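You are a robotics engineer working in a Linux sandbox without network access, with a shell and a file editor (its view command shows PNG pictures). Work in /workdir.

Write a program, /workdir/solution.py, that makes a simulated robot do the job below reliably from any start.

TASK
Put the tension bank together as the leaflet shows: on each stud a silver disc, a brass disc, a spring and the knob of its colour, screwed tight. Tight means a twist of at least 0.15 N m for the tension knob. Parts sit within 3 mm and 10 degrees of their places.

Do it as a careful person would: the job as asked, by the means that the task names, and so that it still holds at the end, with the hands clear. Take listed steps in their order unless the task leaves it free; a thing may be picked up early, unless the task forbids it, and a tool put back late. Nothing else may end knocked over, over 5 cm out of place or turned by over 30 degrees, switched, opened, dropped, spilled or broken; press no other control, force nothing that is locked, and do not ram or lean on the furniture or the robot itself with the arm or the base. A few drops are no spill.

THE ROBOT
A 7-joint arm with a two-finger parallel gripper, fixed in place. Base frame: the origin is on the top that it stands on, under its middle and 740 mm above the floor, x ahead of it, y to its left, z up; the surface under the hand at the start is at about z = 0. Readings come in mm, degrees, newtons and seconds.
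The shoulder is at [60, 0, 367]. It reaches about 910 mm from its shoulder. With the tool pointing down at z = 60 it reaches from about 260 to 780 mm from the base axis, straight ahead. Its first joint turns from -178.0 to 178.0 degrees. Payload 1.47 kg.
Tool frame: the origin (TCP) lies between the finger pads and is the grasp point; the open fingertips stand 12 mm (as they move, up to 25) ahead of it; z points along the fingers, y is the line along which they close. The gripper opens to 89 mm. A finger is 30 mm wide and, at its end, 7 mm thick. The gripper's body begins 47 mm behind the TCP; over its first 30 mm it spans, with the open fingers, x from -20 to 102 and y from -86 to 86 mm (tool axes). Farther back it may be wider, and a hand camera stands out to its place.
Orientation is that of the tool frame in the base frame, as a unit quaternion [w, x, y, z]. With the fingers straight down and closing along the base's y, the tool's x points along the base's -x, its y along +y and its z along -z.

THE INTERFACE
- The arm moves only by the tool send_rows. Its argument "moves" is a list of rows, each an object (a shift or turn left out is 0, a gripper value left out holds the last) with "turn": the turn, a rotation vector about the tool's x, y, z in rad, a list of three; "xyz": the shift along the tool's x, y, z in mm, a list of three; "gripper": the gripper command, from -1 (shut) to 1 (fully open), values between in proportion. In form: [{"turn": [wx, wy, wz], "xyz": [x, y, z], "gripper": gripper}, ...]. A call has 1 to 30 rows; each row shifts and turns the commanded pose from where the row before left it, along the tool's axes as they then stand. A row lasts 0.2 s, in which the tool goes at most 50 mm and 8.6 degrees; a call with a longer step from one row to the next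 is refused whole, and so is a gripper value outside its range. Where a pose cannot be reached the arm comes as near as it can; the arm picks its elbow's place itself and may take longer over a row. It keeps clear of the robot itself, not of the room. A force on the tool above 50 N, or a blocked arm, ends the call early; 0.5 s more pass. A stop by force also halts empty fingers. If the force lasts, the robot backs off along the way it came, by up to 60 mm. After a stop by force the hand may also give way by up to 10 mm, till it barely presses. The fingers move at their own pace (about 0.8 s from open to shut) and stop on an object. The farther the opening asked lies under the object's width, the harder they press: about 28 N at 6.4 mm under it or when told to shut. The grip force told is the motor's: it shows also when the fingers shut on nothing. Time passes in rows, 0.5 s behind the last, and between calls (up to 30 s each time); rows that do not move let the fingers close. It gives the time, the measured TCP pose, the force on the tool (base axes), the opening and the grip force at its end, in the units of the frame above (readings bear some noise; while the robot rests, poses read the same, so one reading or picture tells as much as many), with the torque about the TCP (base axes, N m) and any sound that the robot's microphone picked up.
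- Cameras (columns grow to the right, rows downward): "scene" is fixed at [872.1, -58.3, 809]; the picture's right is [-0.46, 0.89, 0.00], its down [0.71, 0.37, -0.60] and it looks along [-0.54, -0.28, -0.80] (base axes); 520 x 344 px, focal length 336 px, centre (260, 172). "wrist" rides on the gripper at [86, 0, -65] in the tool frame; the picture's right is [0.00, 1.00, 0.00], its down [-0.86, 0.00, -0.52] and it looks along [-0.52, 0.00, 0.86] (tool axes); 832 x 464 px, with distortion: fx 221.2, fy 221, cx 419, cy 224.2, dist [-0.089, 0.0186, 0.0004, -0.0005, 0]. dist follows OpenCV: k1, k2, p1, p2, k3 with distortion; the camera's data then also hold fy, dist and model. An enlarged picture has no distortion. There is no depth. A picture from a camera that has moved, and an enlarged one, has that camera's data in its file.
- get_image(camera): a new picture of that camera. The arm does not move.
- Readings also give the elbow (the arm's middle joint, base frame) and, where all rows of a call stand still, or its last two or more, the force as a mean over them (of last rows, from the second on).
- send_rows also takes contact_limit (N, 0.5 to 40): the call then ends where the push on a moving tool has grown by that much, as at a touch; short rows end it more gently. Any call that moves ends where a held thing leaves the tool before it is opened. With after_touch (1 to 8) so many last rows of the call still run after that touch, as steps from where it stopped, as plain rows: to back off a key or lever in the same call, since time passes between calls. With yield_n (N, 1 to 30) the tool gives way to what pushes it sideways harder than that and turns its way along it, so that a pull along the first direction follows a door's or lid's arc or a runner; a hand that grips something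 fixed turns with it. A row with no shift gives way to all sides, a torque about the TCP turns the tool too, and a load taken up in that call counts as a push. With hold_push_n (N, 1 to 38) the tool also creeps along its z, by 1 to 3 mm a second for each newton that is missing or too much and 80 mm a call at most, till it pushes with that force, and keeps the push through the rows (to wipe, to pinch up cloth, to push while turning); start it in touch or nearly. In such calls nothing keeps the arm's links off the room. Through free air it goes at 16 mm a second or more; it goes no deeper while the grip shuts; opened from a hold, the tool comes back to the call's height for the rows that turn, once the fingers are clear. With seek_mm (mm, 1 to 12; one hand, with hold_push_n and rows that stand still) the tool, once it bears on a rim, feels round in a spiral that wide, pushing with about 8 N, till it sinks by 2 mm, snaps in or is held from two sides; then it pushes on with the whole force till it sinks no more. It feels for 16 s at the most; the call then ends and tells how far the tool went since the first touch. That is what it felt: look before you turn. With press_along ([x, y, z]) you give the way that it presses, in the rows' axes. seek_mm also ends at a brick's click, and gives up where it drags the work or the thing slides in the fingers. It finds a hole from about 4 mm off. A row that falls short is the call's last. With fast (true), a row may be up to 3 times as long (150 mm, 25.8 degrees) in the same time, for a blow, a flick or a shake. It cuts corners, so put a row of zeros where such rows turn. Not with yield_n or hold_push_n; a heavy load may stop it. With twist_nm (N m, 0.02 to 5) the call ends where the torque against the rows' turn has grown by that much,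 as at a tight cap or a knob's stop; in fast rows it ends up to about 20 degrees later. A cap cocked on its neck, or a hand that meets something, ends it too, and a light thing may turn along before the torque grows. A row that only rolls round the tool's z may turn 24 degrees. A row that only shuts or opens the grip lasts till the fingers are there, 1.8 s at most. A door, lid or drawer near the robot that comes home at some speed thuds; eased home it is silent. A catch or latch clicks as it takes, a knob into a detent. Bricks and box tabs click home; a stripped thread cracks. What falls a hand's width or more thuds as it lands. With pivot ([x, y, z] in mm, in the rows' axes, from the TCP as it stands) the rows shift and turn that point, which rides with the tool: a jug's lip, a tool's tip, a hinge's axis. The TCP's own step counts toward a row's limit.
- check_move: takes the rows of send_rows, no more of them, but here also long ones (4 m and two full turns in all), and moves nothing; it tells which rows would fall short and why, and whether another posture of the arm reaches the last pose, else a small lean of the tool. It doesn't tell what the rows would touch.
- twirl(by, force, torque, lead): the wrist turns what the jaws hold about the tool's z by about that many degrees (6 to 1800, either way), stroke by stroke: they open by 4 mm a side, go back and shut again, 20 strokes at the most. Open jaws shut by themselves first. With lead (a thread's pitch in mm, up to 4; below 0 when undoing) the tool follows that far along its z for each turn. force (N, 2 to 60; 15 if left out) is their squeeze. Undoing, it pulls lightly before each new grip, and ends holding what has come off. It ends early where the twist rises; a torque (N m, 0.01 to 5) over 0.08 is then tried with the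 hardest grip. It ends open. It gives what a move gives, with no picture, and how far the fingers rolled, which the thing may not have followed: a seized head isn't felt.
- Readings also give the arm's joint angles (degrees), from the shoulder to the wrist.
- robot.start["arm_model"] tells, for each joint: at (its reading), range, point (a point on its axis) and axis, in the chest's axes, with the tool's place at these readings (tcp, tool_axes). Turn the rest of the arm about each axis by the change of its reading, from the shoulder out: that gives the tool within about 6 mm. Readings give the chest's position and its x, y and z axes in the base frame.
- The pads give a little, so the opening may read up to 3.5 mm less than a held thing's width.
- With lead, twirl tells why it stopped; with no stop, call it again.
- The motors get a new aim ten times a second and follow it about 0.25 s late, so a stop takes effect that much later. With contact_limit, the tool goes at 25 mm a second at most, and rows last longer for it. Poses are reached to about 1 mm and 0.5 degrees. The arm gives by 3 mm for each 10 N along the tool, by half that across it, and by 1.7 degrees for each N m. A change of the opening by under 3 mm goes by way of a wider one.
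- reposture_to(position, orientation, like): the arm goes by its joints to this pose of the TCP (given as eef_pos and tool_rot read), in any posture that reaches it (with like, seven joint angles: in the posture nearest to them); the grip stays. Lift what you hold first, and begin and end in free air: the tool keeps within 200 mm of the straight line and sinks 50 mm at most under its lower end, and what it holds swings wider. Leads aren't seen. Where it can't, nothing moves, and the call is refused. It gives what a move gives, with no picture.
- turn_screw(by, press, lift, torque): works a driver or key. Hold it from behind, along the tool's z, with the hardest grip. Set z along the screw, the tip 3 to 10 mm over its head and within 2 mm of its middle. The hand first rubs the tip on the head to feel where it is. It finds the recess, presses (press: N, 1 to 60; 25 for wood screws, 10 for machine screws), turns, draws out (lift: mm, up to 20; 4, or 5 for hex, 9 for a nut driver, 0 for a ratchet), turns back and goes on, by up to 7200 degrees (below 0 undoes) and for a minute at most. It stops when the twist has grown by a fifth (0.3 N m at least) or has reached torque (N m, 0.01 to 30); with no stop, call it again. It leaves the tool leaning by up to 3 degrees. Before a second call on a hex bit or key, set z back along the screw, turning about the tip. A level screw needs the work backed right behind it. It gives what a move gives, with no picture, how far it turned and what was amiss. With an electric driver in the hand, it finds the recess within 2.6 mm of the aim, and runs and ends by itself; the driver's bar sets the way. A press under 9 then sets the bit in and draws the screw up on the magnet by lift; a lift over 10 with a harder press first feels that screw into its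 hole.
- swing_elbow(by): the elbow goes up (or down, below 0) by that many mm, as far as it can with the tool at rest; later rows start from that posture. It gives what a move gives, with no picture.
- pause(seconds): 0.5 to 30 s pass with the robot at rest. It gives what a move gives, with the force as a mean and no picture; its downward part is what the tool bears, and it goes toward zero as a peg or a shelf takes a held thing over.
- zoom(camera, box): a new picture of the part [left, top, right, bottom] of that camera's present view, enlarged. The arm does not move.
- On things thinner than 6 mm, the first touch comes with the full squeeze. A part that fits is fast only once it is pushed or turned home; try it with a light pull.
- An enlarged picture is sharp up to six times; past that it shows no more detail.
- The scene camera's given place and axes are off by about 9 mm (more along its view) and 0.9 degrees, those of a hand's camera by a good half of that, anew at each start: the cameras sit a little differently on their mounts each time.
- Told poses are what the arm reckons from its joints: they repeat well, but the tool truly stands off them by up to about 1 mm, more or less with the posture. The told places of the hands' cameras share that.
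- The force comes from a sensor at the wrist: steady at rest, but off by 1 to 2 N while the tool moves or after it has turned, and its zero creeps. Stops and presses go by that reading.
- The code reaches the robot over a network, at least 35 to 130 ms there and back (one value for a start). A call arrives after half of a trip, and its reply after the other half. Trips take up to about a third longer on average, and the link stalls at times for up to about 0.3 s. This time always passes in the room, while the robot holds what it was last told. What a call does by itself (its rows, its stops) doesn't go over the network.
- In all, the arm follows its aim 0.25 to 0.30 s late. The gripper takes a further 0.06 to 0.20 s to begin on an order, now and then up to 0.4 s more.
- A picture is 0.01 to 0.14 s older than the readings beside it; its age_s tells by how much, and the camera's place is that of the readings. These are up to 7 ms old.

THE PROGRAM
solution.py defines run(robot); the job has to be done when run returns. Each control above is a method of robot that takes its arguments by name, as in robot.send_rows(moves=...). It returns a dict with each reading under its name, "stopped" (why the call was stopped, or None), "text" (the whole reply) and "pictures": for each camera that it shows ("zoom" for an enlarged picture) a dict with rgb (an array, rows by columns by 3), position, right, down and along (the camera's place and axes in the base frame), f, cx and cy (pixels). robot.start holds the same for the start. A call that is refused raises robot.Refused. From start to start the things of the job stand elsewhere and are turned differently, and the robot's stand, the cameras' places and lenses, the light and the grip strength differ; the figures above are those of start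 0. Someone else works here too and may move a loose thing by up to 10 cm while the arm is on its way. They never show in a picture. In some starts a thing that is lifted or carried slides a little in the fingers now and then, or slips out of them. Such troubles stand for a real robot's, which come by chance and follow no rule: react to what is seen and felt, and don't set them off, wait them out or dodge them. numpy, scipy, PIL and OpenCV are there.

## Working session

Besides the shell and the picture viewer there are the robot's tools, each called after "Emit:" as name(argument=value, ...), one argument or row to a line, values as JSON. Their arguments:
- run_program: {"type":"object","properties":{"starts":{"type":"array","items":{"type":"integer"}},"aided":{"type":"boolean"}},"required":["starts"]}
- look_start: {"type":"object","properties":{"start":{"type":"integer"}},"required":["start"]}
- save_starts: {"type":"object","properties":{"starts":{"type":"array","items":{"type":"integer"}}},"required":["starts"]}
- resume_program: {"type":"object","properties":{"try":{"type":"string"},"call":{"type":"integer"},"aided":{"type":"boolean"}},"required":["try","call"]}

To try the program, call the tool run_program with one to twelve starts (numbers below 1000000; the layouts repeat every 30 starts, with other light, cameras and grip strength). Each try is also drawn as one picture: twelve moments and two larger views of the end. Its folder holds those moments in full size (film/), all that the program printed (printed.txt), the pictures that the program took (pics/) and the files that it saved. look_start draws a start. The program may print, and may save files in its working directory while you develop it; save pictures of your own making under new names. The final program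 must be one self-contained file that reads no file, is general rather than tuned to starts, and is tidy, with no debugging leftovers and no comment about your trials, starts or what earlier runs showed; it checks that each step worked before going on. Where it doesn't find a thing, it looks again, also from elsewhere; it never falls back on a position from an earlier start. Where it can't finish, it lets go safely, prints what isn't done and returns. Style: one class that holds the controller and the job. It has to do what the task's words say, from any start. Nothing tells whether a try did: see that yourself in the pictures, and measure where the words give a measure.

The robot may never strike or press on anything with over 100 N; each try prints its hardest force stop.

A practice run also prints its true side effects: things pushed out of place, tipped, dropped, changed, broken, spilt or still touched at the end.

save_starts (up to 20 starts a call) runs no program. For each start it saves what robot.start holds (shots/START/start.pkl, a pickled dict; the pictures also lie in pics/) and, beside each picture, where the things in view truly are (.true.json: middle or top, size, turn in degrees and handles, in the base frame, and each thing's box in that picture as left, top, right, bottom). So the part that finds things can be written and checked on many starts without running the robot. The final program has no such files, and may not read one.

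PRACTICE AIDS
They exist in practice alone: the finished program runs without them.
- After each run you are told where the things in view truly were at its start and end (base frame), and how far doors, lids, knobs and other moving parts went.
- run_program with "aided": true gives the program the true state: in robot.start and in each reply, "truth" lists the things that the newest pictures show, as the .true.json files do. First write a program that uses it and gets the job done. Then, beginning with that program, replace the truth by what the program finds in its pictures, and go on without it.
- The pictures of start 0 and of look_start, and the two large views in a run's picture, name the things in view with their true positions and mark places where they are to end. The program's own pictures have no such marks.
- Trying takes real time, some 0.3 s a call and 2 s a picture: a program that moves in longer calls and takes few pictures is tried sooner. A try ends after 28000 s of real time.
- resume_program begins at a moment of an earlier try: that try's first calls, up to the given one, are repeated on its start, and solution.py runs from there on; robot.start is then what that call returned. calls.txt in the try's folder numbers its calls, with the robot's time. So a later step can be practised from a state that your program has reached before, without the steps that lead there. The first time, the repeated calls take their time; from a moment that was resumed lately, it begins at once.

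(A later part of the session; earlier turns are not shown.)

Emit:
run_program(
  starts=[21,1],
  aided=true,
)

```text
start 21: the program ran to its end; ended at 1779 s after 8823 calls; force stops 0; side effects: none; picture: runs/013_start21/film.png
truly, at the start (base frame, mm): lower tension disc middle [250.0, 420.0, 19.0], turned 0.0 degrees; upper tension disc middle [640.0, 420.0, 19.0], turned 0.0 degrees; cone spring middle [484.0, 448.0, 16.0], turned -90.0 degrees; lower tension disc middle [185.0, 420.0, 19.0], turned 0.0 degrees; upper tension disc middle [705.0, 420.0, 19.0], turned 0.0 degrees; cone spring middle [113.0, 404.0, 16.0], turned 38.0 degrees; lower tension disc middle [250.0, 355.0, 19.0], turned 0.0 degrees; upper tension disc middle [640.0, 355.0, 19.0], turned 0.0 degrees; cone spring middle [513.0, 132.0, 8.0], turned -45.0 degrees; lower tension disc middle [185.0, 355.0, 19.0], turned 0.0 degrees; upper tension disc middle [705.0, 355.0, 19.0], turned 0.0 degrees; cone spring middle [469.0, 146.0, 16.0], turned -94.0 degrees; tension knob middle [678.0, 292.0, 16.0], turned -19.0 degrees; tension knob middle [654.0, 188.0, 16.0], turned -22.0 degrees; tension knob middle [753.0, 397.0, 16.0], turned 165.0 degrees; tension knob middle [390.0, 421.0, 16.0], turned -98.0 degrees
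truly, at the end (base frame, mm): lower tension disc middle [478.0, 335.0, 31.0], turned -30.0 degrees; upper tension disc middle [347.0, 335.0, 35.0], turned 11.0 degrees; cone spring middle [347.0, 335.0, 46.0], turned -86.0 degrees; lower tension disc middle [347.0, 335.0, 30.0], turned -28.0 degrees; upper tension disc middle [412.0, 335.0, 36.0], turned 28.0 degrees; cone spring middle [542.0, 334.0, 46.0], turned -2.0 degrees; lower tension disc middle [543.0, 335.0, 31.0], turned -28.0 degrees; upper tension disc middle [543.0, 335.0, 36.0], turned 2.0 degrees; cone spring middle [477.0, 336.0, 46.0], turned -100.0 degrees; lower tension disc middle [413.0, 335.0, 31.0], turned -33.0 degrees; upper tension disc middle [478.0, 335.0, 36.0], turned 9.0 degrees; cone spring middle [413.0, 336.0, 46.0], turned -69.0 degrees; tension knob middle [348.0, 335.0, 62.0], turned -25.0 degrees; tension knob middle [654.0, 188.0, 16.0], turned -22.0 degrees; tension knob middle [753.0, 397.0, 16.0], turned 165.0 degrees; tension knob middle [390.0, 421.0, 16.0], turned -98.0 degrees
Setback: a move ended early (it fell short)
Setback: found no way to a knob on its stud
Setback: found no way to a knob on its stud
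Setback: a move ended early (it fell short)
Setback: found no pose to look from
Setback: found no pose to look from
Setback: found no pose to look from
Setback: found no pose to look from
Setback: found no pose to look from
Setback: found no pose to look from
Setback: found no pose to look from
Setback: found no pose to look from
Setback: found no pose to look from
Setback: found no pose to look from
Setback: found no pose to look from
Setback: found no pose to look from
Setback: found no pose to look from
Setback: found no pose to look from
Setback: found no pose to look from
Setback: found no pose to look from
Setback: a move ended early (it fell short)
Setback: found no pose to look from
Setback: found no pose to look from
Setback: found no pose to look from
Setback: found no pose to look from
Setback: found no pose to look from
Setback: a move ended early (it fell short)
Setback: found no pose to look from
Setback: found no pose to look from
Setback: found no pose to look from
Setback: found no pose to look from
Setback: found no pose to look from
Setback: found no pose to look from
Setback: found no pose to look from
Setback: found no pose to look from
Setback: found no pose to look from
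Not done: the yellow knob is not tight; no green knob on the green stud; no red knob on the red stud; no blue knob on the blue stud

start 1: the program ran to its end; ended at 1349 s after 2046 calls; force stops 0; side effects: none; picture: runs/013_start1/film.png
truly, at the start (base frame, mm): lower tension disc middle [403.0, 191.0, 19.0], turned -45.0 degrees; upper tension disc middle [679.0, -85.0, 19.0], turned -45.0 degrees; cone spring middle [462.0, -139.0, 16.0], turned -3.0 degrees; lower tension disc middle [357.0, 237.0, 19.0], turned -45.0 degrees; upper tension disc middle [725.0, -131.0, 19.0], turned -45.0 degrees; cone spring middle [392.0, -132.0, 16.0], turned -141.0 degrees; lower tension disc middle [357.0, 145.0, 19.0], turned -45.0 degrees; upper tension disc middle [633.0, -131.0, 19.0], turned -45.0 degrees; cone spring middle [416.0, -57.0, 16.0], turned 147.0 degrees; lower tension disc middle [311.0, 191.0, 19.0], turned -45.0 degrees; upper tension disc middle [679.0, -177.0, 19.0], turned -45.0 degrees; cone spring middle [489.0, 100.0, 16.0], turned 124.0 degrees; tension knob middle [693.0, -266.0, 16.0], turned 78.0 degrees; tension knob middle [590.0, 21.0, 16.0], turned -83.0 degrees; tension knob middle [317.0, -98.0, 16.0], turned 20.0 degrees; tension knob middle [617.0, -240.0, 16.0], turned -140.0 degrees
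truly, at the end (base frame, mm): lower tension disc middle [412.0, 62.0, 31.0], turned -65.0 degrees; upper tension disc middle [679.0, -85.0, 19.0], turned -45.0 degrees; cone spring middle [462.0, -139.0, 16.0], turned -3.0 degrees; lower tension disc middle [357.0, 237.0, 19.0], turned -45.0 degrees; upper tension disc middle [725.0, -131.0, 19.0], turned -45.0 degrees; cone spring middle [459.0, 16.0, 46.0], turned -112.0 degrees; lower tension disc middle [458.0, 16.0, 31.0], turned -73.0 degrees; upper tension disc middle [458.0, 16.0, 36.0], turned -47.0 degrees; cone spring middle [416.0, -57.0, 16.0], turned 147.0 degrees; lower tension disc middle [504.0, -30.0, 31.0], turned -113.0 degrees; upper tension disc middle [679.0, -177.0, 19.0], turned -45.0 degrees; cone spring middle [489.0, 100.0, 16.0], turned 124.0 degrees; tension knob middle [693.0, -266.0, 16.0], turned 78.0 degrees; tension knob middle [524.0, -220.0, 16.0], turned -100.0 degrees; tension knob middle [318.0, -98.0, 16.0], turned 20.0 degrees; tension knob middle [617.0, -240.0, 16.0], turned -140.0 degrees
ed early (stopped in row 3: the arm was blocked; the commanded pose is now the measured one)
Setback: a move ended early (stopped in row 2: the arm was blocked; the commanded pose is now the measured one)
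Setback: a move ended early (stopped in row 3: the arm was blocked; the commanded pose is now the measured one)
Setback: found no way to take a brass disc
Setback: found no way to take a brass disc
Setback: a brass disc would not go on to its stud
Setback: found no free place for a brass disc
Setback: a brass disc would not go on to its stud
Setback: found no free place for a brass disc
Setback: a brass disc would not go on to its stud
Setback: found no free place for a brass disc
Setback: a brass disc would not go on to its stud
Setback: found no free place for a brass disc
Setback: a brass disc would not go on to its stud
Setback: found no free place for a brass disc
Setback: a brass disc would not go on to its stud
Setback: found no free place for a brass disc
Setback: a brass disc would not go on to its stud
Setback: found no free place for a brass disc
Setback: a brass disc would not go on to its stud
Setback: found no free place for a brass disc
Setback: a brass disc would not go on to its stud
Setback: found no free place for a brass disc
Setback: a brass disc would not go on to its stud
Setback: found no free place for a brass disc
Setback: a brass disc would not go on to its stud
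Setback: found no free place for a brass disc
Setback: found no way to take a brass disc
Setback: found no way to take a brass disc
Setback: found no way to take a brass disc
Setback: found no way to take a brass disc
Setback: found no way to take a brass disc
Setback: found no way to take a brass disc
Setback: found no way to take a brass disc
Setback: found no way to take a brass disc
Setback: found no way to take a brass disc
Setback: found no way to take a brass disc
Setback: a green knob has moved
Setback: a green knob is not where it was
Setback: a green knob would not go on to its stud
Setback: a green knob would not go on to its stud
Setback: a green knob would not go on to its stud
Setback: found no loose green knob
Not done: no silver disc on the blue stud; no brass disc on the yellow stud; no brass disc on the red stud; no brass disc on the blue stud; no spring on the yellow stud; no spring on the red stud; no spring on the blue stud; no yellow knob on the yellow stud; no green knob on the green stud; no red knob on the red stud; no blue knob on the blue stud
```

```bash
cd /workdir && grep -n -E '^(BANK|LEAF|SURVEY|MOUNT|HOLD|SHIFT|SITS|SETBACK|TWIST|SETDOWN)' runs/013_start21/log.txt | cut -c1-200 | head -110
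```

```text
25:BANK [445.2 336.0 0.0] -0.14 [84.5 2.4 -63.9] 0.17
30:LEAF {'origin': array([ 82.15, 156.17,   0.  ]), 'yaw': np.float64(-2.217433357268878), 'lean': np.float64(28.974189253098825), 'width': 428.0} 0.5424374728720139
51:SURVEY ['blue', 'brass', 'brass', 'brass', 'brass', 'green', 'red', 'silver', 'silver', 'silver', 'silver', 'spring', 'spring', 'spring', 'spring', 'yellow']
68:MOUNT silver 0
83:HOLD silver [-0.7 0.0 17.2] ax[0.09 0.00 -1.00] s0.00 -> silver [-0.4 -0.2 17.3] ax[0.09 0.01 -1.00] s0.00 [0.54 0.23 0.41 0.48 0.42 0.28 0.22 0.41 0.48 0.42 0.26]
84:SHIFT [-0.63 -0.87 0.00]
91:SITS True silver [0.0 0.1 1.7] 5 0.41
92:MOUNT silver 1
109:HOLD silver [-0.5 0.0 16.7] ax[0.09 -0.00 -1.00] s0.00 -> silver [-0.6 -0.2 16.6] ax[0.09 -0.01 -1.00] s0.00 [0.59 0.29 0.46 0.53 0.46 0.26 0.30 0.46 0.53 0.46 0.42]
110:SHIFT [-0.51 -0.62 0.00]
117:SITS True silver [1.0 0.2 2.5] 3 0.42
118:MOUNT silver 2
133:HOLD silver [0.6 0.0 16.4] ax[0.09 0.00 -1.00] s0.00 -> silver [0.6 -0.2 16.4] ax[0.09 -0.01 -1.00] s0.00 [0.56 0.30 0.43 0.51 0.42 0.25 0.30 0.43 0.51 0.43 0.20]
134:SHIFT [-0.63 -0.37 0.00]
141:SITS True silver [-0.3 0.2 0.8] 2 0.39
142:MOUNT silver 3
157:HOLD silver [-0.3 -0.0 16.6] ax[0.09 -0.00 -1.00] s0.00 -> silver [-0.5 -0.2 16.7] ax[0.09 -0.02 -1.00] s0.00 [0.62 0.34 0.51 0.57 0.50 0.28 0.32 0.49 0.57 0.49 0.26]
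158:SHIFT [-0.65 0.10 0.00]
165:SITS False silver [1.5 0.9 4.5] 1 0.41
168:SITS True silver [-0.8 1.5 2.4] 0 0.50
169:MOUNT brass 0
184:HOLD brass [0.2 -0.0 18.3] ax[0.09 0.00 -1.00] s0.00 -> brass [0.1 -0.2 18.8] ax[0.07 0.00 -1.00] s0.00 [0.69 0.40 0.61 0.66 0.58 0.33 0.41 0.61 0.66 0.59 0.15]
185:SHIFT [-1.37 -0.87 0.00]
192:SITS True brass [-1.5 -1.1 -1.0] 1 0.63
193:MOUNT brass 1
208:HOLD brass [-0.4 -0.0 19.8] ax[0.26 0.00 -0.97] s0.00 -> brass [-1.0 -0.3 20.8] ax[0.26 0.01 -0.97] s0.00 [0.61 0.48 0.59 0.59 0.50 0.21 0.48 0.59 0.59 0.50 0.18]
209:SHIFT [-0.75 -0.37 0.00]
214:HOLD brass [-1.0 -0.3 20.8] ax[0.26 0.01 -0.97] s0.00 -> brass [-1.3 -0.3 21.1] ax[0.26 0.01 -0.97] s0.00 [0.64 0.48 0.60 0.61 0.51 0.15 0.48 0.60 0.61 0.51 0.18]
215:SHIFT [-0.58 -0.84 0.00]
222:SITS True brass [-1.5 -0.7 -1.3] 1 0.66
223:MOUNT brass 2
238:HOLD brass [4.5 0.0 19.2] ax[0.09 0.00 -1.00] s0.00 -> brass [4.4 -0.2 19.7] ax[0.07 0.00 -1.00] s0.00 [0.69 0.41 0.62 0.65 0.58 0.35 0.41 0.62 0.65 0.58 0.15]
239:SHIFT [-0.37 0.12 0.00]
244:HOLD brass [4.4 -0.2 19.7] ax[0.07 0.00 -1.00] s0.00 -> brass [4.2 -0.3 19.9] ax[0.08 0.00 -1.00] s0.00 [0.70 0.41 0.62 0.65 0.56 0.34 0.36 0.62 0.65 0.56 0.13]
245:SHIFT [-0.65 -0.11 0.00]
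252:SITS True brass [-1.1 -0.6 -0.9] 1 0.62
253:MOUNT brass 3
268:HOLD brass [0.0 -0.0 18.7] ax[0.08 0.00 -1.00] s0.00 -> brass [-0.4 -0.3 18.9] ax[0.07 -0.01 -1.00] s0.00 [0.73 0.38 0.64 0.69 0.62 0.34 0.38 0.64 0.69 0.62 0.18]
269:SHIFT [-0.81 0.38 0.00]
276:SITS True brass [-0.9 -0.6 -1.2] 0 0.60
277:MOUNT spring 0
292:HOLD spring [0.4 0.0 20.1] ax[0.09 0.00 -1.00] s0.00 -> spring [-3.2 -0.4 23.4] ax[-0.12 0.03 -0.99] s0.00 [0.60 0.48 0.57 0.57 0.61 0.52 0.55 0.59 0.59 0.61 0.53]
295:HOLD spring [-3.2 -0.4 23.4] ax[-0.12 0.03 -0.99] s0.00 -> spring [-3.1 -0.5 23.5] ax[-0.12 0.04 -0.99] s0.00 [0.66 0.57 0.56 0.58 0.51 0.52 0.54 0.58 0.60 0.51 0.52]
296:SHIFT [-0.89 -0.39 0.00]
303:SITS True spring [-0.4 -0.9 0.3] 2 0.54
304:MOUNT spring 1
319:HOLD spring [-0.2 0.0 20.0] ax[0.09 0.00 -1.00] s0.00 -> spring [-0.7 0.1 20.5] ax[0.06 -0.02 -1.00] s0.00 [0.63 0.49 0.60 0.60 0.63 0.53 0.56 0.61 0.61 0.63 0.55]
320:SHIFT [-0.73 -0.01 0.00]
327:SITS True spring [-0.7 0.1 0.3] 3 0.57
328:MOUNT spring 2
343:HOLD spring [5.2 -0.0 18.2] ax[0.00 -0.00 -1.00] s0.00 -> spring [3.1 -0.3 19.8] ax[-0.19 -0.06 -0.98] s0.00 [0.63 0.57 0.59 0.59 0.63 0.56 0.57 0.59 0.59 0.63 0.56]
346:HOLD spring [3.1 -0.3 19.8] ax[-0.19 -0.06 -0.98] s0.00 -> spring [2.9 -0.3 20.0] ax[-0.19 -0.06 -0.98] s0.00 [0.67 0.57 0.57 0.62 0.55 0.58 0.57 0.59 0.62 0.56 0.58]
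347:SHIFT [-0.73 0.12 0.00]
354:SITS True spring [-1.4 0.2 -0.5] 5 0.50
355:MOUNT spring 3
372:HOLD spring [-0.6 0.0 19.7] ax[0.08 -0.00 -1.00] s0.00 -> spring [-1.9 -0.3 25.3] ax[-0.13 -0.09 -0.99] s0.00 [0.60 0.50 0.57 0.59 0.60 0.48 0.50 0.59 0.59 0.60 0.51]
375:HOLD spring [-1.9 -0.3 25.3] ax[-0.13 -0.09 -0.99] s0.00 -> spring [-2.0 -0.3 25.5] ax[-0.13 -0.08 -0.99] s0.00 [0.64 0.55 0.57 0.57 0.57 0.55 0.55 0.57 0.57 0.56 0.55]
376:SHIFT [-0.51 0.13 0.00]
383:SITS True spring [-1.5 -1.0 0.3] 3 0.54
384:MOUNT yellow 0
399:HOLD yellow [0.1 0.0 19.8] ax[0.09 0.00 -1.00] s0.00 -> yellow [-1.3 -0.4 18.6] ax[0.09 0.01 -1.00] s0.00 [0.75 0.40 0.40 0.72 0.64 0.45 0.42 0.38 0.72 0.64 0.45]
400:SHIFT [-0.65 -0.48 0.00]
405:HOLD yellow [-1.3 -0.4 18.6] ax[0.09 0.01 -1.00] s0.00 -> yellow [-1.3 -0.4 18.6] ax[0.09 0.02 -1.00] s0.00 [0.79 0.44 0.65 0.73 0.65 0.45 0.45 0.40 0.73 0.65 0.45]
406:SHIFT [-0.89 -0.62 0.00]
411:HOLD yellow [-1.3 -0.4 18.6] ax[0.09 0.02 -1.00] s0.00 -> yellow [-1.3 -0.4 18.6] ax[0.09 0.02 -1.00] s0.00 [0.78 0.45 0.64 0.72 0.65 0.44 0.45 0.64 0.72 0.65 0.44]
412:SHIFT [-0.93 -0.70 0.00]
417:HOLD yellow [-1.3 -0.4 18.6] ax[0.09 0.02 -1.00] s0.00 -> yellow [-1.3 -0.4 18.6] ax[0.09 0.02 -1.00] s0.00 [0.78 0.44 0.65 0.72 0.65 0.44 0.44 0.65 0.72 0.65 0.45]
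418:SHIFT [-0.62 -0.62 0.00]
423:HOLD yellow [-1.3 -0.4 18.6] ax[0.09 0.02 -1.00] s0.00 -> yellow [-1.3 -0.4 18.6] ax[0.09 0.02 -1.00] s0.00 [0.78 0.39 0.64 0.72 0.64 0.44 0.39 0.38 0.72 0.64 0.44]
424:SHIFT [-0.90 -0.73 0.00]
431:SITS True yellow [-0.5 -0.4 0.3] 2 0.65
435:SHIFT [-0.61 -0.62 0.00]
442:SETBACK <run_path>.Setback: a move ended early (it fell short)
447:SETBACK <run_path>.Setback: found no way to a knob on its stud
452:SETBACK <run_path>.Setback: found no way to a knob on its stud
454:MOUNT green 1
815:SETBACK <run_path>.Setback: found no pose to look from
817:MOUNT green 1
1178:SETBACK <run_path>.Setback: found no pose to look from
1180:MOUNT green 1
1541:SETBACK <run_path>.Setback: found no pose to look from
1543:MOUNT green 1
1904:SETBACK <run_path>.Setback: found no pose to look from
1906:MOUNT green 1
2267:SETBACK <run_path>.Setback: found no pose to look from
2269:MOUNT green 1
2630:SETBACK <run_path>.Setback: found no pose to look from
2632:MOUNT green 1
2993:SETBACK <run_path>.Setback: found no pose to look from
2995:MOUNT green 1
3356:SETBACK <run_path>.Setback: found no pose to look from
3358:MOUNT green 1
3719:SETBACK <run_path>.Setback: found no pose to look from
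3721:MOUNT green 1
4082:SETBACK <run_path>.Setback: found no pose to look from
4084:MOUNT red 2
4218:SETBACK <run_path>.Setback: found no pose to look from
4220:MOUNT red 2
4354:SETBACK <run_path>.Setback: found no pose to look from
4356:MOUNT red 2
4490:SETBACK <run_path>.Setback: found no pose to look from
4492:MOUNT red 2
4626:SETBACK <run_path>.Setback: found no pose to look from
4628:MOUNT red 2
4762:SETBACK <run_path>.Setback: found no pose to look from
4764:MOUNT red 2
4898:SETBACK <run_path>.Setback: found no pose to look from
4900:MOUNT red 2
5034:SETBACK <run_path>.Setback: found no pose to look from
5036:MOUNT red 2
```

View /workdir/runs/013_start21/film.png

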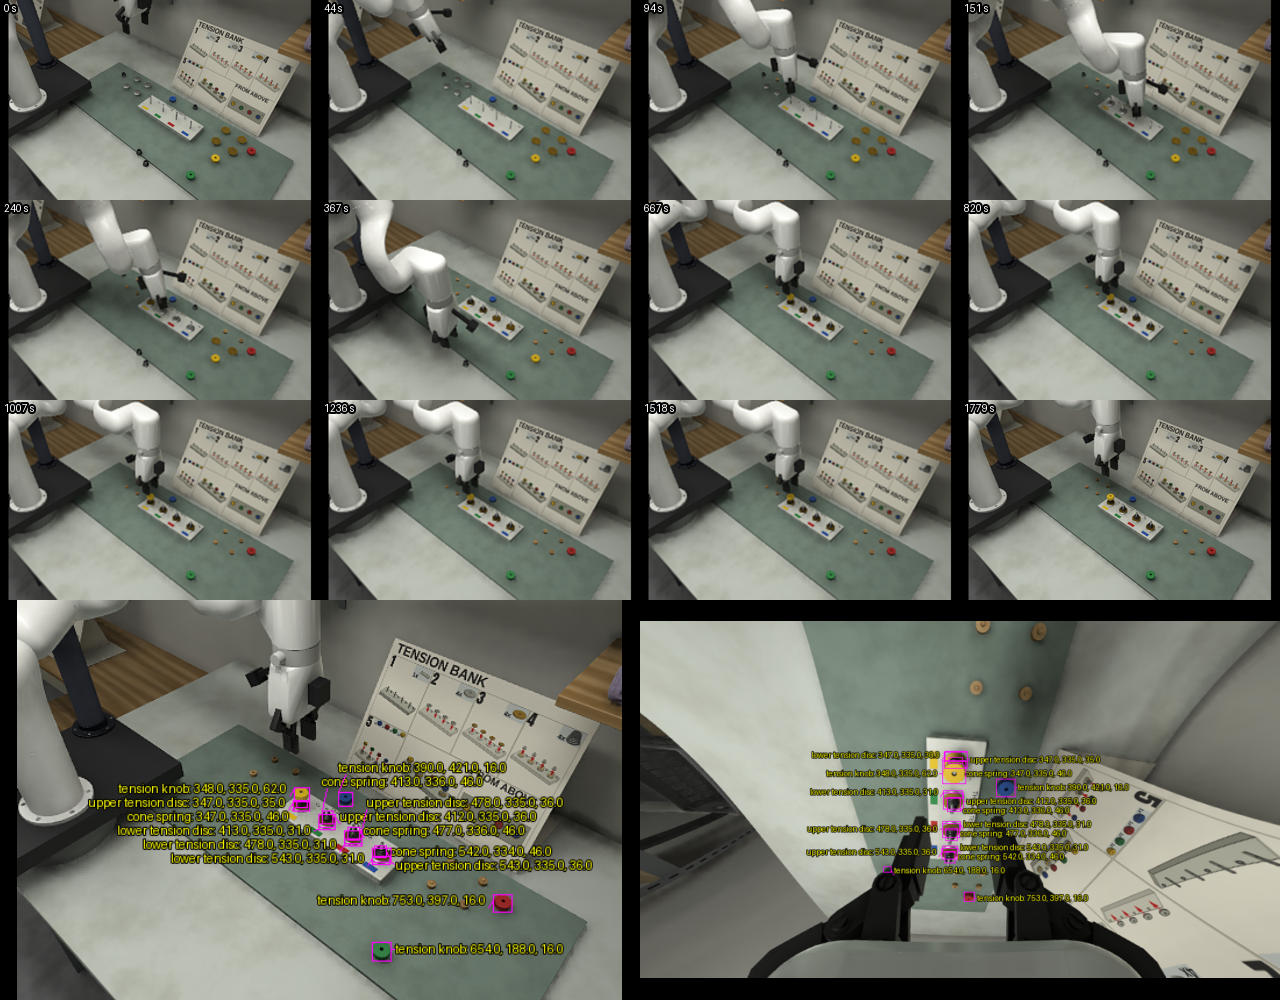

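```bash
cd /workdir && sed -n 384,458p runs/013_start21/log.txt | cut -c1-330; ls -la --time-style=full-iso runs/013_start21/v001.pkl runs/013_start21/v06*.pkl runs/013_start21/log.txt runs/013_start1/log.txt
```

```text
MOUNT yellow 0
  #329 send_rows t426 [624.0 270.1 119.1] q [20 42 7 94 -7 39 5] w33.1 F [0.0 0.3 -0.3] 
 pic 70 examine [624 270 119 25 5]
A yellow [677.4 292.3 16.0] ax[0.00 0.00 1.00] s0.77
  #332 send_rows t430 [623.8 270.3 119.1] q [20 42 7 94 -7 39 5] w46.4 F [0.4 0.3 -0.3] 
  #333 send_rows t432 [676.0 291.4 73.4] q [21 58 6 73 -7 44 4] w46.4 F [0.1 0.7 -0.2] 
GRASP yellow [677.4 292.3 16.0] ax[0.00 0.00 1.00] s0.77 [676.0 291.7 35.7 25.3 5.0] (46, True)
 pic 71 pick [676 292 74 25 5]
GRASP yellow [677.7 292.6 16.0] ax[0.00 0.00 1.00] s0.77 [676.3 291.9 35.7 25.3 5.0] (46, False)
  #335 send_rows t434 [676.7 291.7 59.6] q [21 60 6 72 -7 43 4] w46.4 F [0.4 0.3 -0.1] 
  #336 send_rows t437 [675.9 292.2 35.7] q [22 63 6 71 -8 42 4] w46.4 F [0.0 0.2 0.1] 
  #337 send_rows t438 [675.9 292.2 35.7] q [22 63 6 71 -8 42 4] w27.1 F [0.1 0.5 -0.2] 
  #338 send_rows t439 [676.2 292.0 43.6] q [22 62 6 72 -7 42 4] w27.1 F [0.1 0.2 -0.5] 
  #340 send_rows t442 [346.7 335.2 132.0] q [31 14 17 139 -11 23 8] w26.8 F [0.1 0.1 -0.3] 
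 pic 72 thread_on [347 335 133 49 5]
HOLD yellow [0.1 0.0 19.8] ax[0.09 0.00 -1.00] s0.00 -> yellow [-1.3 -0.4 18.6] ax[0.09 0.01 -1.00] s0.00 [0.75 0.40 0.40 0.72 0.64 0.45 0.42 0.38 0.72 0.64 0.45]
SHIFT [-0.65 -0.48 0.00]
  #342 send_rows t444 [347.2 335.3 98.1] q [34 20 14 139 -15 18 12] w26.8 F [-0.1 0.4 -0.2] 
  #343 send_rows t446 [347.2 335.3 91.3] q [34 21 13 138 -16 17 12] w26.8 F [-0.2 0.1 0.4] stopped in row 7: the force on the tool changed by as much as was asked; the commanded pose now lies on the row's line, as far along as the tool got
  #344 send_rows t448 [347.4 335.7 131.3] q [30 14 18 139 -10 23 8] w26.8 F [0.1 0.2 -0.2] 
 pic 73 thread_on [347 335 132 49 5]
HOLD yellow [-1.3 -0.4 18.6] ax[0.09 0.01 -1.00] s0.00 -> yellow [-1.3 -0.4 18.6] ax[0.09 0.02 -1.00] s0.00 [0.79 0.44 0.65 0.73 0.65 0.45 0.45 0.40 0.73 0.65 0.45]
SHIFT [-0.89 -0.62 0.00]
  #346 send_rows t450 [347.2 335.0 98.4] q [32 20 15 139 -15 17 11] w26.8 F [0.1 -0.4 0.2] 
  #347 send_rows t452 [347.4 335.3 91.7] q [33 21 14 139 -16 16 12] w26.8 F [-0.2 -0.1 0.0] stopped in row 8: the force on the tool changed by as much as was asked; the commanded pose now lies on the row's line, as far along as the tool got
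  #348 send_rows t453 [346.7 334.4 131.1] q [30 14 18 140 -10 22 7] w26.8 F [0.1 -0.1 -0.4] 
 pic 74 thread_on [347 335 132 49 5]
HOLD yellow [-1.3 -0.4 18.6] ax[0.09 0.02 -1.00] s0.00 -> yellow [-1.3 -0.4 18.6] ax[0.09 0.02 -1.00] s0.00 [0.78 0.45 0.64 0.72 0.65 0.44 0.45 0.64 0.72 0.65 0.44]
SHIFT [-0.93 -0.70 0.00]
  #350 send_rows t455 [346.5 334.5 98.5] q [33 20 15 139 -16 18 12] w26.8 F [0.1 -0.2 -0.4] 
  #351 send_rows t457 [346.8 335.4 91.1] q [34 21 14 139 -17 17 13] w26.8 F [-0.2 0.1 0.9] stopped in row 7: the force on the tool changed by as much as was asked; the commanded pose now lies on the row's line, as far along as the tool got
  #352 send_rows t458 [347.2 334.5 131.8] q [29 14 19 139 -11 23 8] w26.8 F [0.1 0.2 -0.1] 
 pic 75 thread_on [347 335 132 49 5]
HOLD yellow [-1.3 -0.4 18.6] ax[0.09 0.02 -1.00] s0.00 -> yellow [-1.3 -0.4 18.6] ax[0.09 0.02 -1.00] s0.00 [0.78 0.44 0.65 0.72 0.65 0.44 0.44 0.65 0.72 0.65 0.45]
SHIFT [-0.62 -0.62 0.00]
  #354 send_rows t460 [347.3 334.9 98.5] q [32 20 15 139 -15 18 12] w26.8 F [-0.1 0.1 0.5] 
  #355 send_rows t462 [346.9 335.5 91.4] q [33 21 14 138 -17 17 13] w26.8 F [-0.1 -0.3 0.0] stopped in row 8: the force on the tool changed by as much as was asked; the commanded pose now lies on the row's line, as far along as the tool got
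  #356 send_rows t464 [346.7 335.3 131.5] q [30 14 18 139 -12 23 8] w26.8 F [0.1 0.0 -0.9] 
 pic 76 thread_on [347 335 132 49 5]
HOLD yellow [-1.3 -0.4 18.6] ax[0.09 0.02 -1.00] s0.00 -> yellow [-1.3 -0.4 18.6] ax[0.09 0.02 -1.00] s0.00 [0.78 0.39 0.64 0.72 0.64 0.44 0.39 0.38 0.72 0.64 0.44]
SHIFT [-0.90 -0.73 0.00]
  #358 send_rows t466 [347.4 334.9 98.1] q [32 20 16 139 -16 18 11] w26.8 F [0.3 -0.2 -0.4] 
  #359 send_rows t468 [347.1 335.0 89.6] q [32 22 14 138 -17 16 12] w26.8 F [-0.3 -0.1 -0.5] 
  #360 send_rows t469 [347.0 335.1 88.4] q [33 22 14 138 -17 16 12] w26.8 F [0.2 0.0 -0.2] 
  #361 send_rows t470 [347.0 335.2 88.5] q [33 22 14 138 -18 16 13] w41.2 F [0.4 0.0 0.4] 
  #362 send_rows t471 [347.0 334.9 131.0] q [30 14 18 139 -12 23 8] w41.2 F [0.2 -0.2 0.2] 
 pic 77 confirm [347 335 132 49 5]
SITS True yellow [-0.5 -0.4 0.3] 2 0.65
  #365 send_rows t473 [347.0 334.9 131.8] q [30 14 18 139 -12 23 9] w43.9 F [0.6 -0.1 0.3] 
  #366 send_rows t474 [347.9 336.3 128.7] q [30 17 19 134 -11 30 8] w43.9 F [0.3 -0.1 0.1] 
 pic 78 tighten [348 336 129 49 0]
SHIFT [-0.61 -0.62 0.00]
  #368 send_rows t477 [347.3 335.3 89.2] q [32 23 16 134 -15 24 11] w43.9 F [0.0 0.1 0.1] 
  #369 twirl t540 [347.8 335.4 86.9] q [89 29 -37 132 36 30 175] w41.2 F [-0.5 0.1 -0.1] fingers rolled: 1100.0 | strokes: 7
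  #370 twirl t601 [347.4 334.7 85.2] q [86 28 -34 132 34 29 176] w41.2 F [-0.8 -0.2 -0.2] fingers rolled: 900.0 | strokes: 6
  #371 twirl t634 [348.2 335.7 85.1] q [48 23 1 133 0 25 29] w41.2 F [0.1 0.0 0.3] fingers rolled: 182.0 | strokes: 4 | stopped: the twist at the wrist rose to the torque asked for
  #372 send_rows t640 [348.3 336.0 85.9] q [118 55 -68 128 72 53 176] w41.2 F [-0.8 -0.3 -0.4] 
  #373 send_rows t642 [347.6 335.6 85.2] q [126 84 -82 128 90 80 175] w41.2 F [-0.6 -0.2 -0.4] out of reach, approached as far as the arm can: row 1 (row 1: joint 7 at its end (1 is at the shoulder); short by 1.0 mm and 3.0 degrees)
SETBACK <run_path>.Setback: a move ended early (it fell short)
  #374 send_rows t643 [347.1 337.1 119.7] q [127 93 -91 128 92 92 175] w41.2 F [-1.1 -0.2 -0.3] 
  check would fall short: row 1, 2, 3, 4, 5, 6, 7, 8, 9, 10, 11, 12, 13, 14, 15, 16, 17, 18, 19, 20 (row 1: joint 7 at its end (1 is at the shoulder); short by 2.0 mm a
  check would fall short: row 1, 2, 3, 4, 5, 6, 7, 8, 9, 10, 11, 12, 13, 14, 15, 16, 17, 18, 19, 20 (row 1: joint 7 at its end (1 is at the shoulder); short by 12.0 mm 
  check would fall short: row 7, 8, 9, 10, 11, 12, 13, 14, 15, 16, 17, 18, 19, 20, 21, 22, 23, 24 (row 7: joint 7 at its end (1 is at the shoulder); short by 0.0 mm and
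SETBACK <run_path>.Setback: found no way to a knob on its stud
  #378 send_rows t644 [346.0 337.3 120.6] q [127 96 -92 128 93 95 176] w41.2 F [-0.5 -0.2 -0.4] 
  check would fall short: row 1, 2, 3, 4, 5, 6, 7, 8, 9, 10, 11, 12, 13, 14, 15, 16, 17, 18, 19, 20 (row 1: joint 7 at its end (1 is at the shoulder); short by 1.0 mm a
  check would fall short: row 1, 2, 3, 4, 5, 6, 7, 8, 9, 10, 11, 12, 13, 14, 15, 16, 17, 18, 19, 20 (row 1: joint 7 at its end (1 is at the shoulder); short by 13.0 mm 
  check would fall short: row 7, 8, 9, 10, 11, 12, 13, 14, 15, 16, 17, 18, 19, 20, 21, 22, 23, 24 (row 7: joint 7 at its end (1 is at the shoulder); short by 0.0 mm and
SETBACK <run_path>.Setback: found no way to a knob on its stud
  #382 send_rows t646 [346.0 337.3 120.6] q [127 96 -92 128 93 95 176] w41.2 F [-0.7 -0.4 -0.3] out of reach, approached as far as the arm can: row 1 (row 1: joint 7 at its end (1 is at the shoulder); short by 3.0 mm and 1.0 degrees)
MOUNT green 1
  check would fall short: row 1, 2, 3, 4, 5, 6, 7, 8, 9, 10, 11, 12, 13, 14, 15, 16, 17, 18, 19, 20, 21, 22, 23, 24 (row 1: joint 7 at its end (1 is at the shoulder); s
  check would fall short: row 1, 2, 3, 4, 5, 6, 7, 8, 9, 10, 11, 12, 13, 14, 15, 16, 17, 18, 19, 20, 21, 22, 23, 24, 25 (row 1: joint 7 at its end (1 is at the shoulder
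  check would fall short: row 6, 7, 8, 9, 10, 11, 12, 13, 14, 15, 16, 17, 18, 19, 20, 21, 22, 23, 24, 25, 26, 27, 28, 29, 30 (row 6: joint 7 at its end (1 is at the sho
  check would fall short: row 1, 2, 3, 4, 5, 6, 7, 8, 9, 10, 11, 12, 13, 14, 15, 16, 17, 18, 19, 20, 21, 22, 23, 24, 25, 26 (row 1: joint 7 at its end (1 is at the shou
-rw-r--r-- 1 agent agent  321614 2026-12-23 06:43:57.861649148 +0000 runs/013_start1/log.txt
-rw-r--r-- 1 agent agent 1463546 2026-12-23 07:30:48.708012759 +0000 runs/013_start21/log.txt
-rw-r--r-- 1 agent agent 1547830 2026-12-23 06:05:03.960171320 +0000 runs/013_start21/v001.pkl
-rw-r--r-- 1 agent agent 1538724 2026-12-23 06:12:15.111819221 +0000 runs/013_start21/v060.pkl
-rw-r--r-- 1 agent agent 1538721 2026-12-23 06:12:22.038661738 +0000 runs/013_start21/v061.pkl
-rw-r--r-- 1 agent agent 1538782 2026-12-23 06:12:34.929652660 +0000 runs/013_start21/v062.pkl
-rw-r--r-- 1 agent agent 1538782 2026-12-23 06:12:39.276183831 +0000 runs/013_start21/v063.pkl
-rw-r--r-- 1 agent agent 1538638 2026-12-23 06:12:54.197498771 +0000 runs/013_start21/v064.pkl
-rw-r--r-- 1 agent agent 1538588 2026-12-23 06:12:59.548192042 +0000 runs/013_start21/v065.pkl
-rw-r--r-- 1 agent agent 1538585 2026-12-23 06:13:04.792973290 +0000 runs/013_start21/v066.pkl
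-rw-r--r-- 1 agent agent 1538643 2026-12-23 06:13:21.708402632 +0000 runs/013_start21/v067.pkl
-rw-r--r-- 1 agent agent 1538643 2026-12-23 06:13:25.944019459 +0000 runs/013_start21/v068.pkl
-rw-r--r-- 1 agent agent 1538502 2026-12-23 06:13:41.816537963 +0000 runs/013_start21/v069.pkl
```

```bash
cd /workdir && grep -n -E '^(BANK|LEAF|MOUNT|SHIFT|SITS|SETBACK|TWIST|SETDOWN)' runs/013_start1/log.txt | cut -c1-200 | head -70
```

```text
23:BANK [481.2 -7.6 0.0] -45.12 [83.1 -5.9 -64.2] 0.15
26:LEAF {'origin': array([-18.04, 158.54,   0.  ]), 'yaw': np.float64(1.8812675239572925), 'lean': np.float64(28.637260395568678), 'width': 428.0} 0.5332090280058936
74:MOUNT silver 0
78:SETBACK <run_path>.Setback: a move ended early (it fell short)
80:MOUNT silver 0
82:SETBACK <run_path>.Setback: a move ended early (it fell short)
84:MOUNT silver 0
106:SHIFT [0.30 -0.23 -0.00]
112:SHIFT [0.24 -0.29 -0.00]
118:SHIFT [0.79 -0.57 -0.00]
124:SHIFT [0.46 -0.58 -0.00]
130:SHIFT [1.02 -0.69 -0.00]
134:SETBACK <run_path>.Setback: a silver disc would not go on to its stud
136:SETDOWN silver [-0.6 -0.1 16.2] ax[0.09 -0.02 -1.00] s0.00
137:MOUNT silver 0
143:SHIFT [0.27 -0.12 -0.00]
149:SHIFT [0.44 -0.84 -0.00]
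155:SHIFT [0.54 -0.19 -0.00]
161:SHIFT [0.58 -0.71 -0.00]
167:SHIFT [0.35 0.18 -0.00]
171:SETBACK <run_path>.Setback: a silver disc would not go on to its stud
173:SETDOWN silver [-0.7 -0.1 16.3] ax[0.09 -0.03 -1.00] s0.00
174:MOUNT silver 0
180:SHIFT [0.46 -0.42 -0.00]
186:SHIFT [0.40 -0.20 -0.00]
192:SHIFT [0.65 -0.30 -0.00]
198:SHIFT [0.72 -0.22 -0.00]
204:SHIFT [0.70 -0.53 -0.00]
208:SETBACK <run_path>.Setback: a silver disc would not go on to its stud
210:SETDOWN silver [-0.7 -0.1 16.3] ax[0.09 -0.01 -1.00] s0.00
211:MOUNT silver 0
217:SHIFT [0.50 0.01 -0.00]
223:SHIFT [0.36 -0.22 -0.00]
229:SHIFT [0.55 -0.28 -0.00]
235:SHIFT [0.64 -0.44 -0.00]
241:SHIFT [0.56 -0.31 -0.00]
245:SETBACK <run_path>.Setback: a silver disc would not go on to its stud
247:SETDOWN silver [-0.7 -0.1 16.3] ax[0.09 -0.01 -1.00] s0.00
248:MOUNT silver 0
254:SHIFT [0.30 -0.45 -0.00]
260:SHIFT [0.68 -0.55 -0.00]
266:SHIFT [0.59 -0.42 -0.00]
272:SHIFT [0.44 -0.32 -0.00]
278:SHIFT [0.53 -0.65 -0.00]
282:SETBACK <run_path>.Setback: a silver disc would not go on to its stud
284:SETDOWN silver [-0.7 -0.1 16.3] ax[0.09 -0.01 -1.00] s0.00
285:MOUNT silver 0
291:SHIFT [0.33 -0.17 -0.00]
297:SHIFT [0.75 -0.39 -0.00]
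303:SHIFT [0.56 -0.63 -0.00]
310:SITS True silver [1.4 0.1 2.5] 1 0.46
311:MOUNT silver 1
319:SETBACK <run_path>.Setback: a move ended early (stopped in row 2: the arm was blocked (forearm on something outside); the commanded pose is now the measured one)
321:MOUNT silver 1
343:SHIFT [0.21 -0.24 -0.00]
350:SITS True silver [0.9 -0.4 2.2] 1 0.44
351:MOUNT silver 2
371:SHIFT [0.18 0.17 -0.00]
378:SITS True silver [1.3 -0.9 2.6] 1 0.43
379:MOUNT silver 3
387:SETBACK <run_path>.Setback: a move ended early (stopped in row 3: the arm was blocked (forearm on something outside); the commanded pose is now the measured one)
389:MOUNT silver 3
397:SETBACK <run_path>.Setback: a move ended early (stopped in row 3: the arm was blocked (forearm on something outside); the commanded pose is now the measured one)
399:MOUNT silver 3
401:SETBACK <run_path>.Setback: a move ended early (stopped in row 2: the arm was blocked; the commanded pose is now the measured one)
403:MOUNT silver 3
411:SETBACK <run_path>.Setback: a move ended early (stopped in row 2: the arm was blocked; the commanded pose is now the measured one)
413:MOUNT silver 3
421:SETBACK <run_path>.Setback: a move ended early (stopped in row 2: the arm was blocked; the commanded pose is now the measured one)
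423:MOUNT silver 3
```

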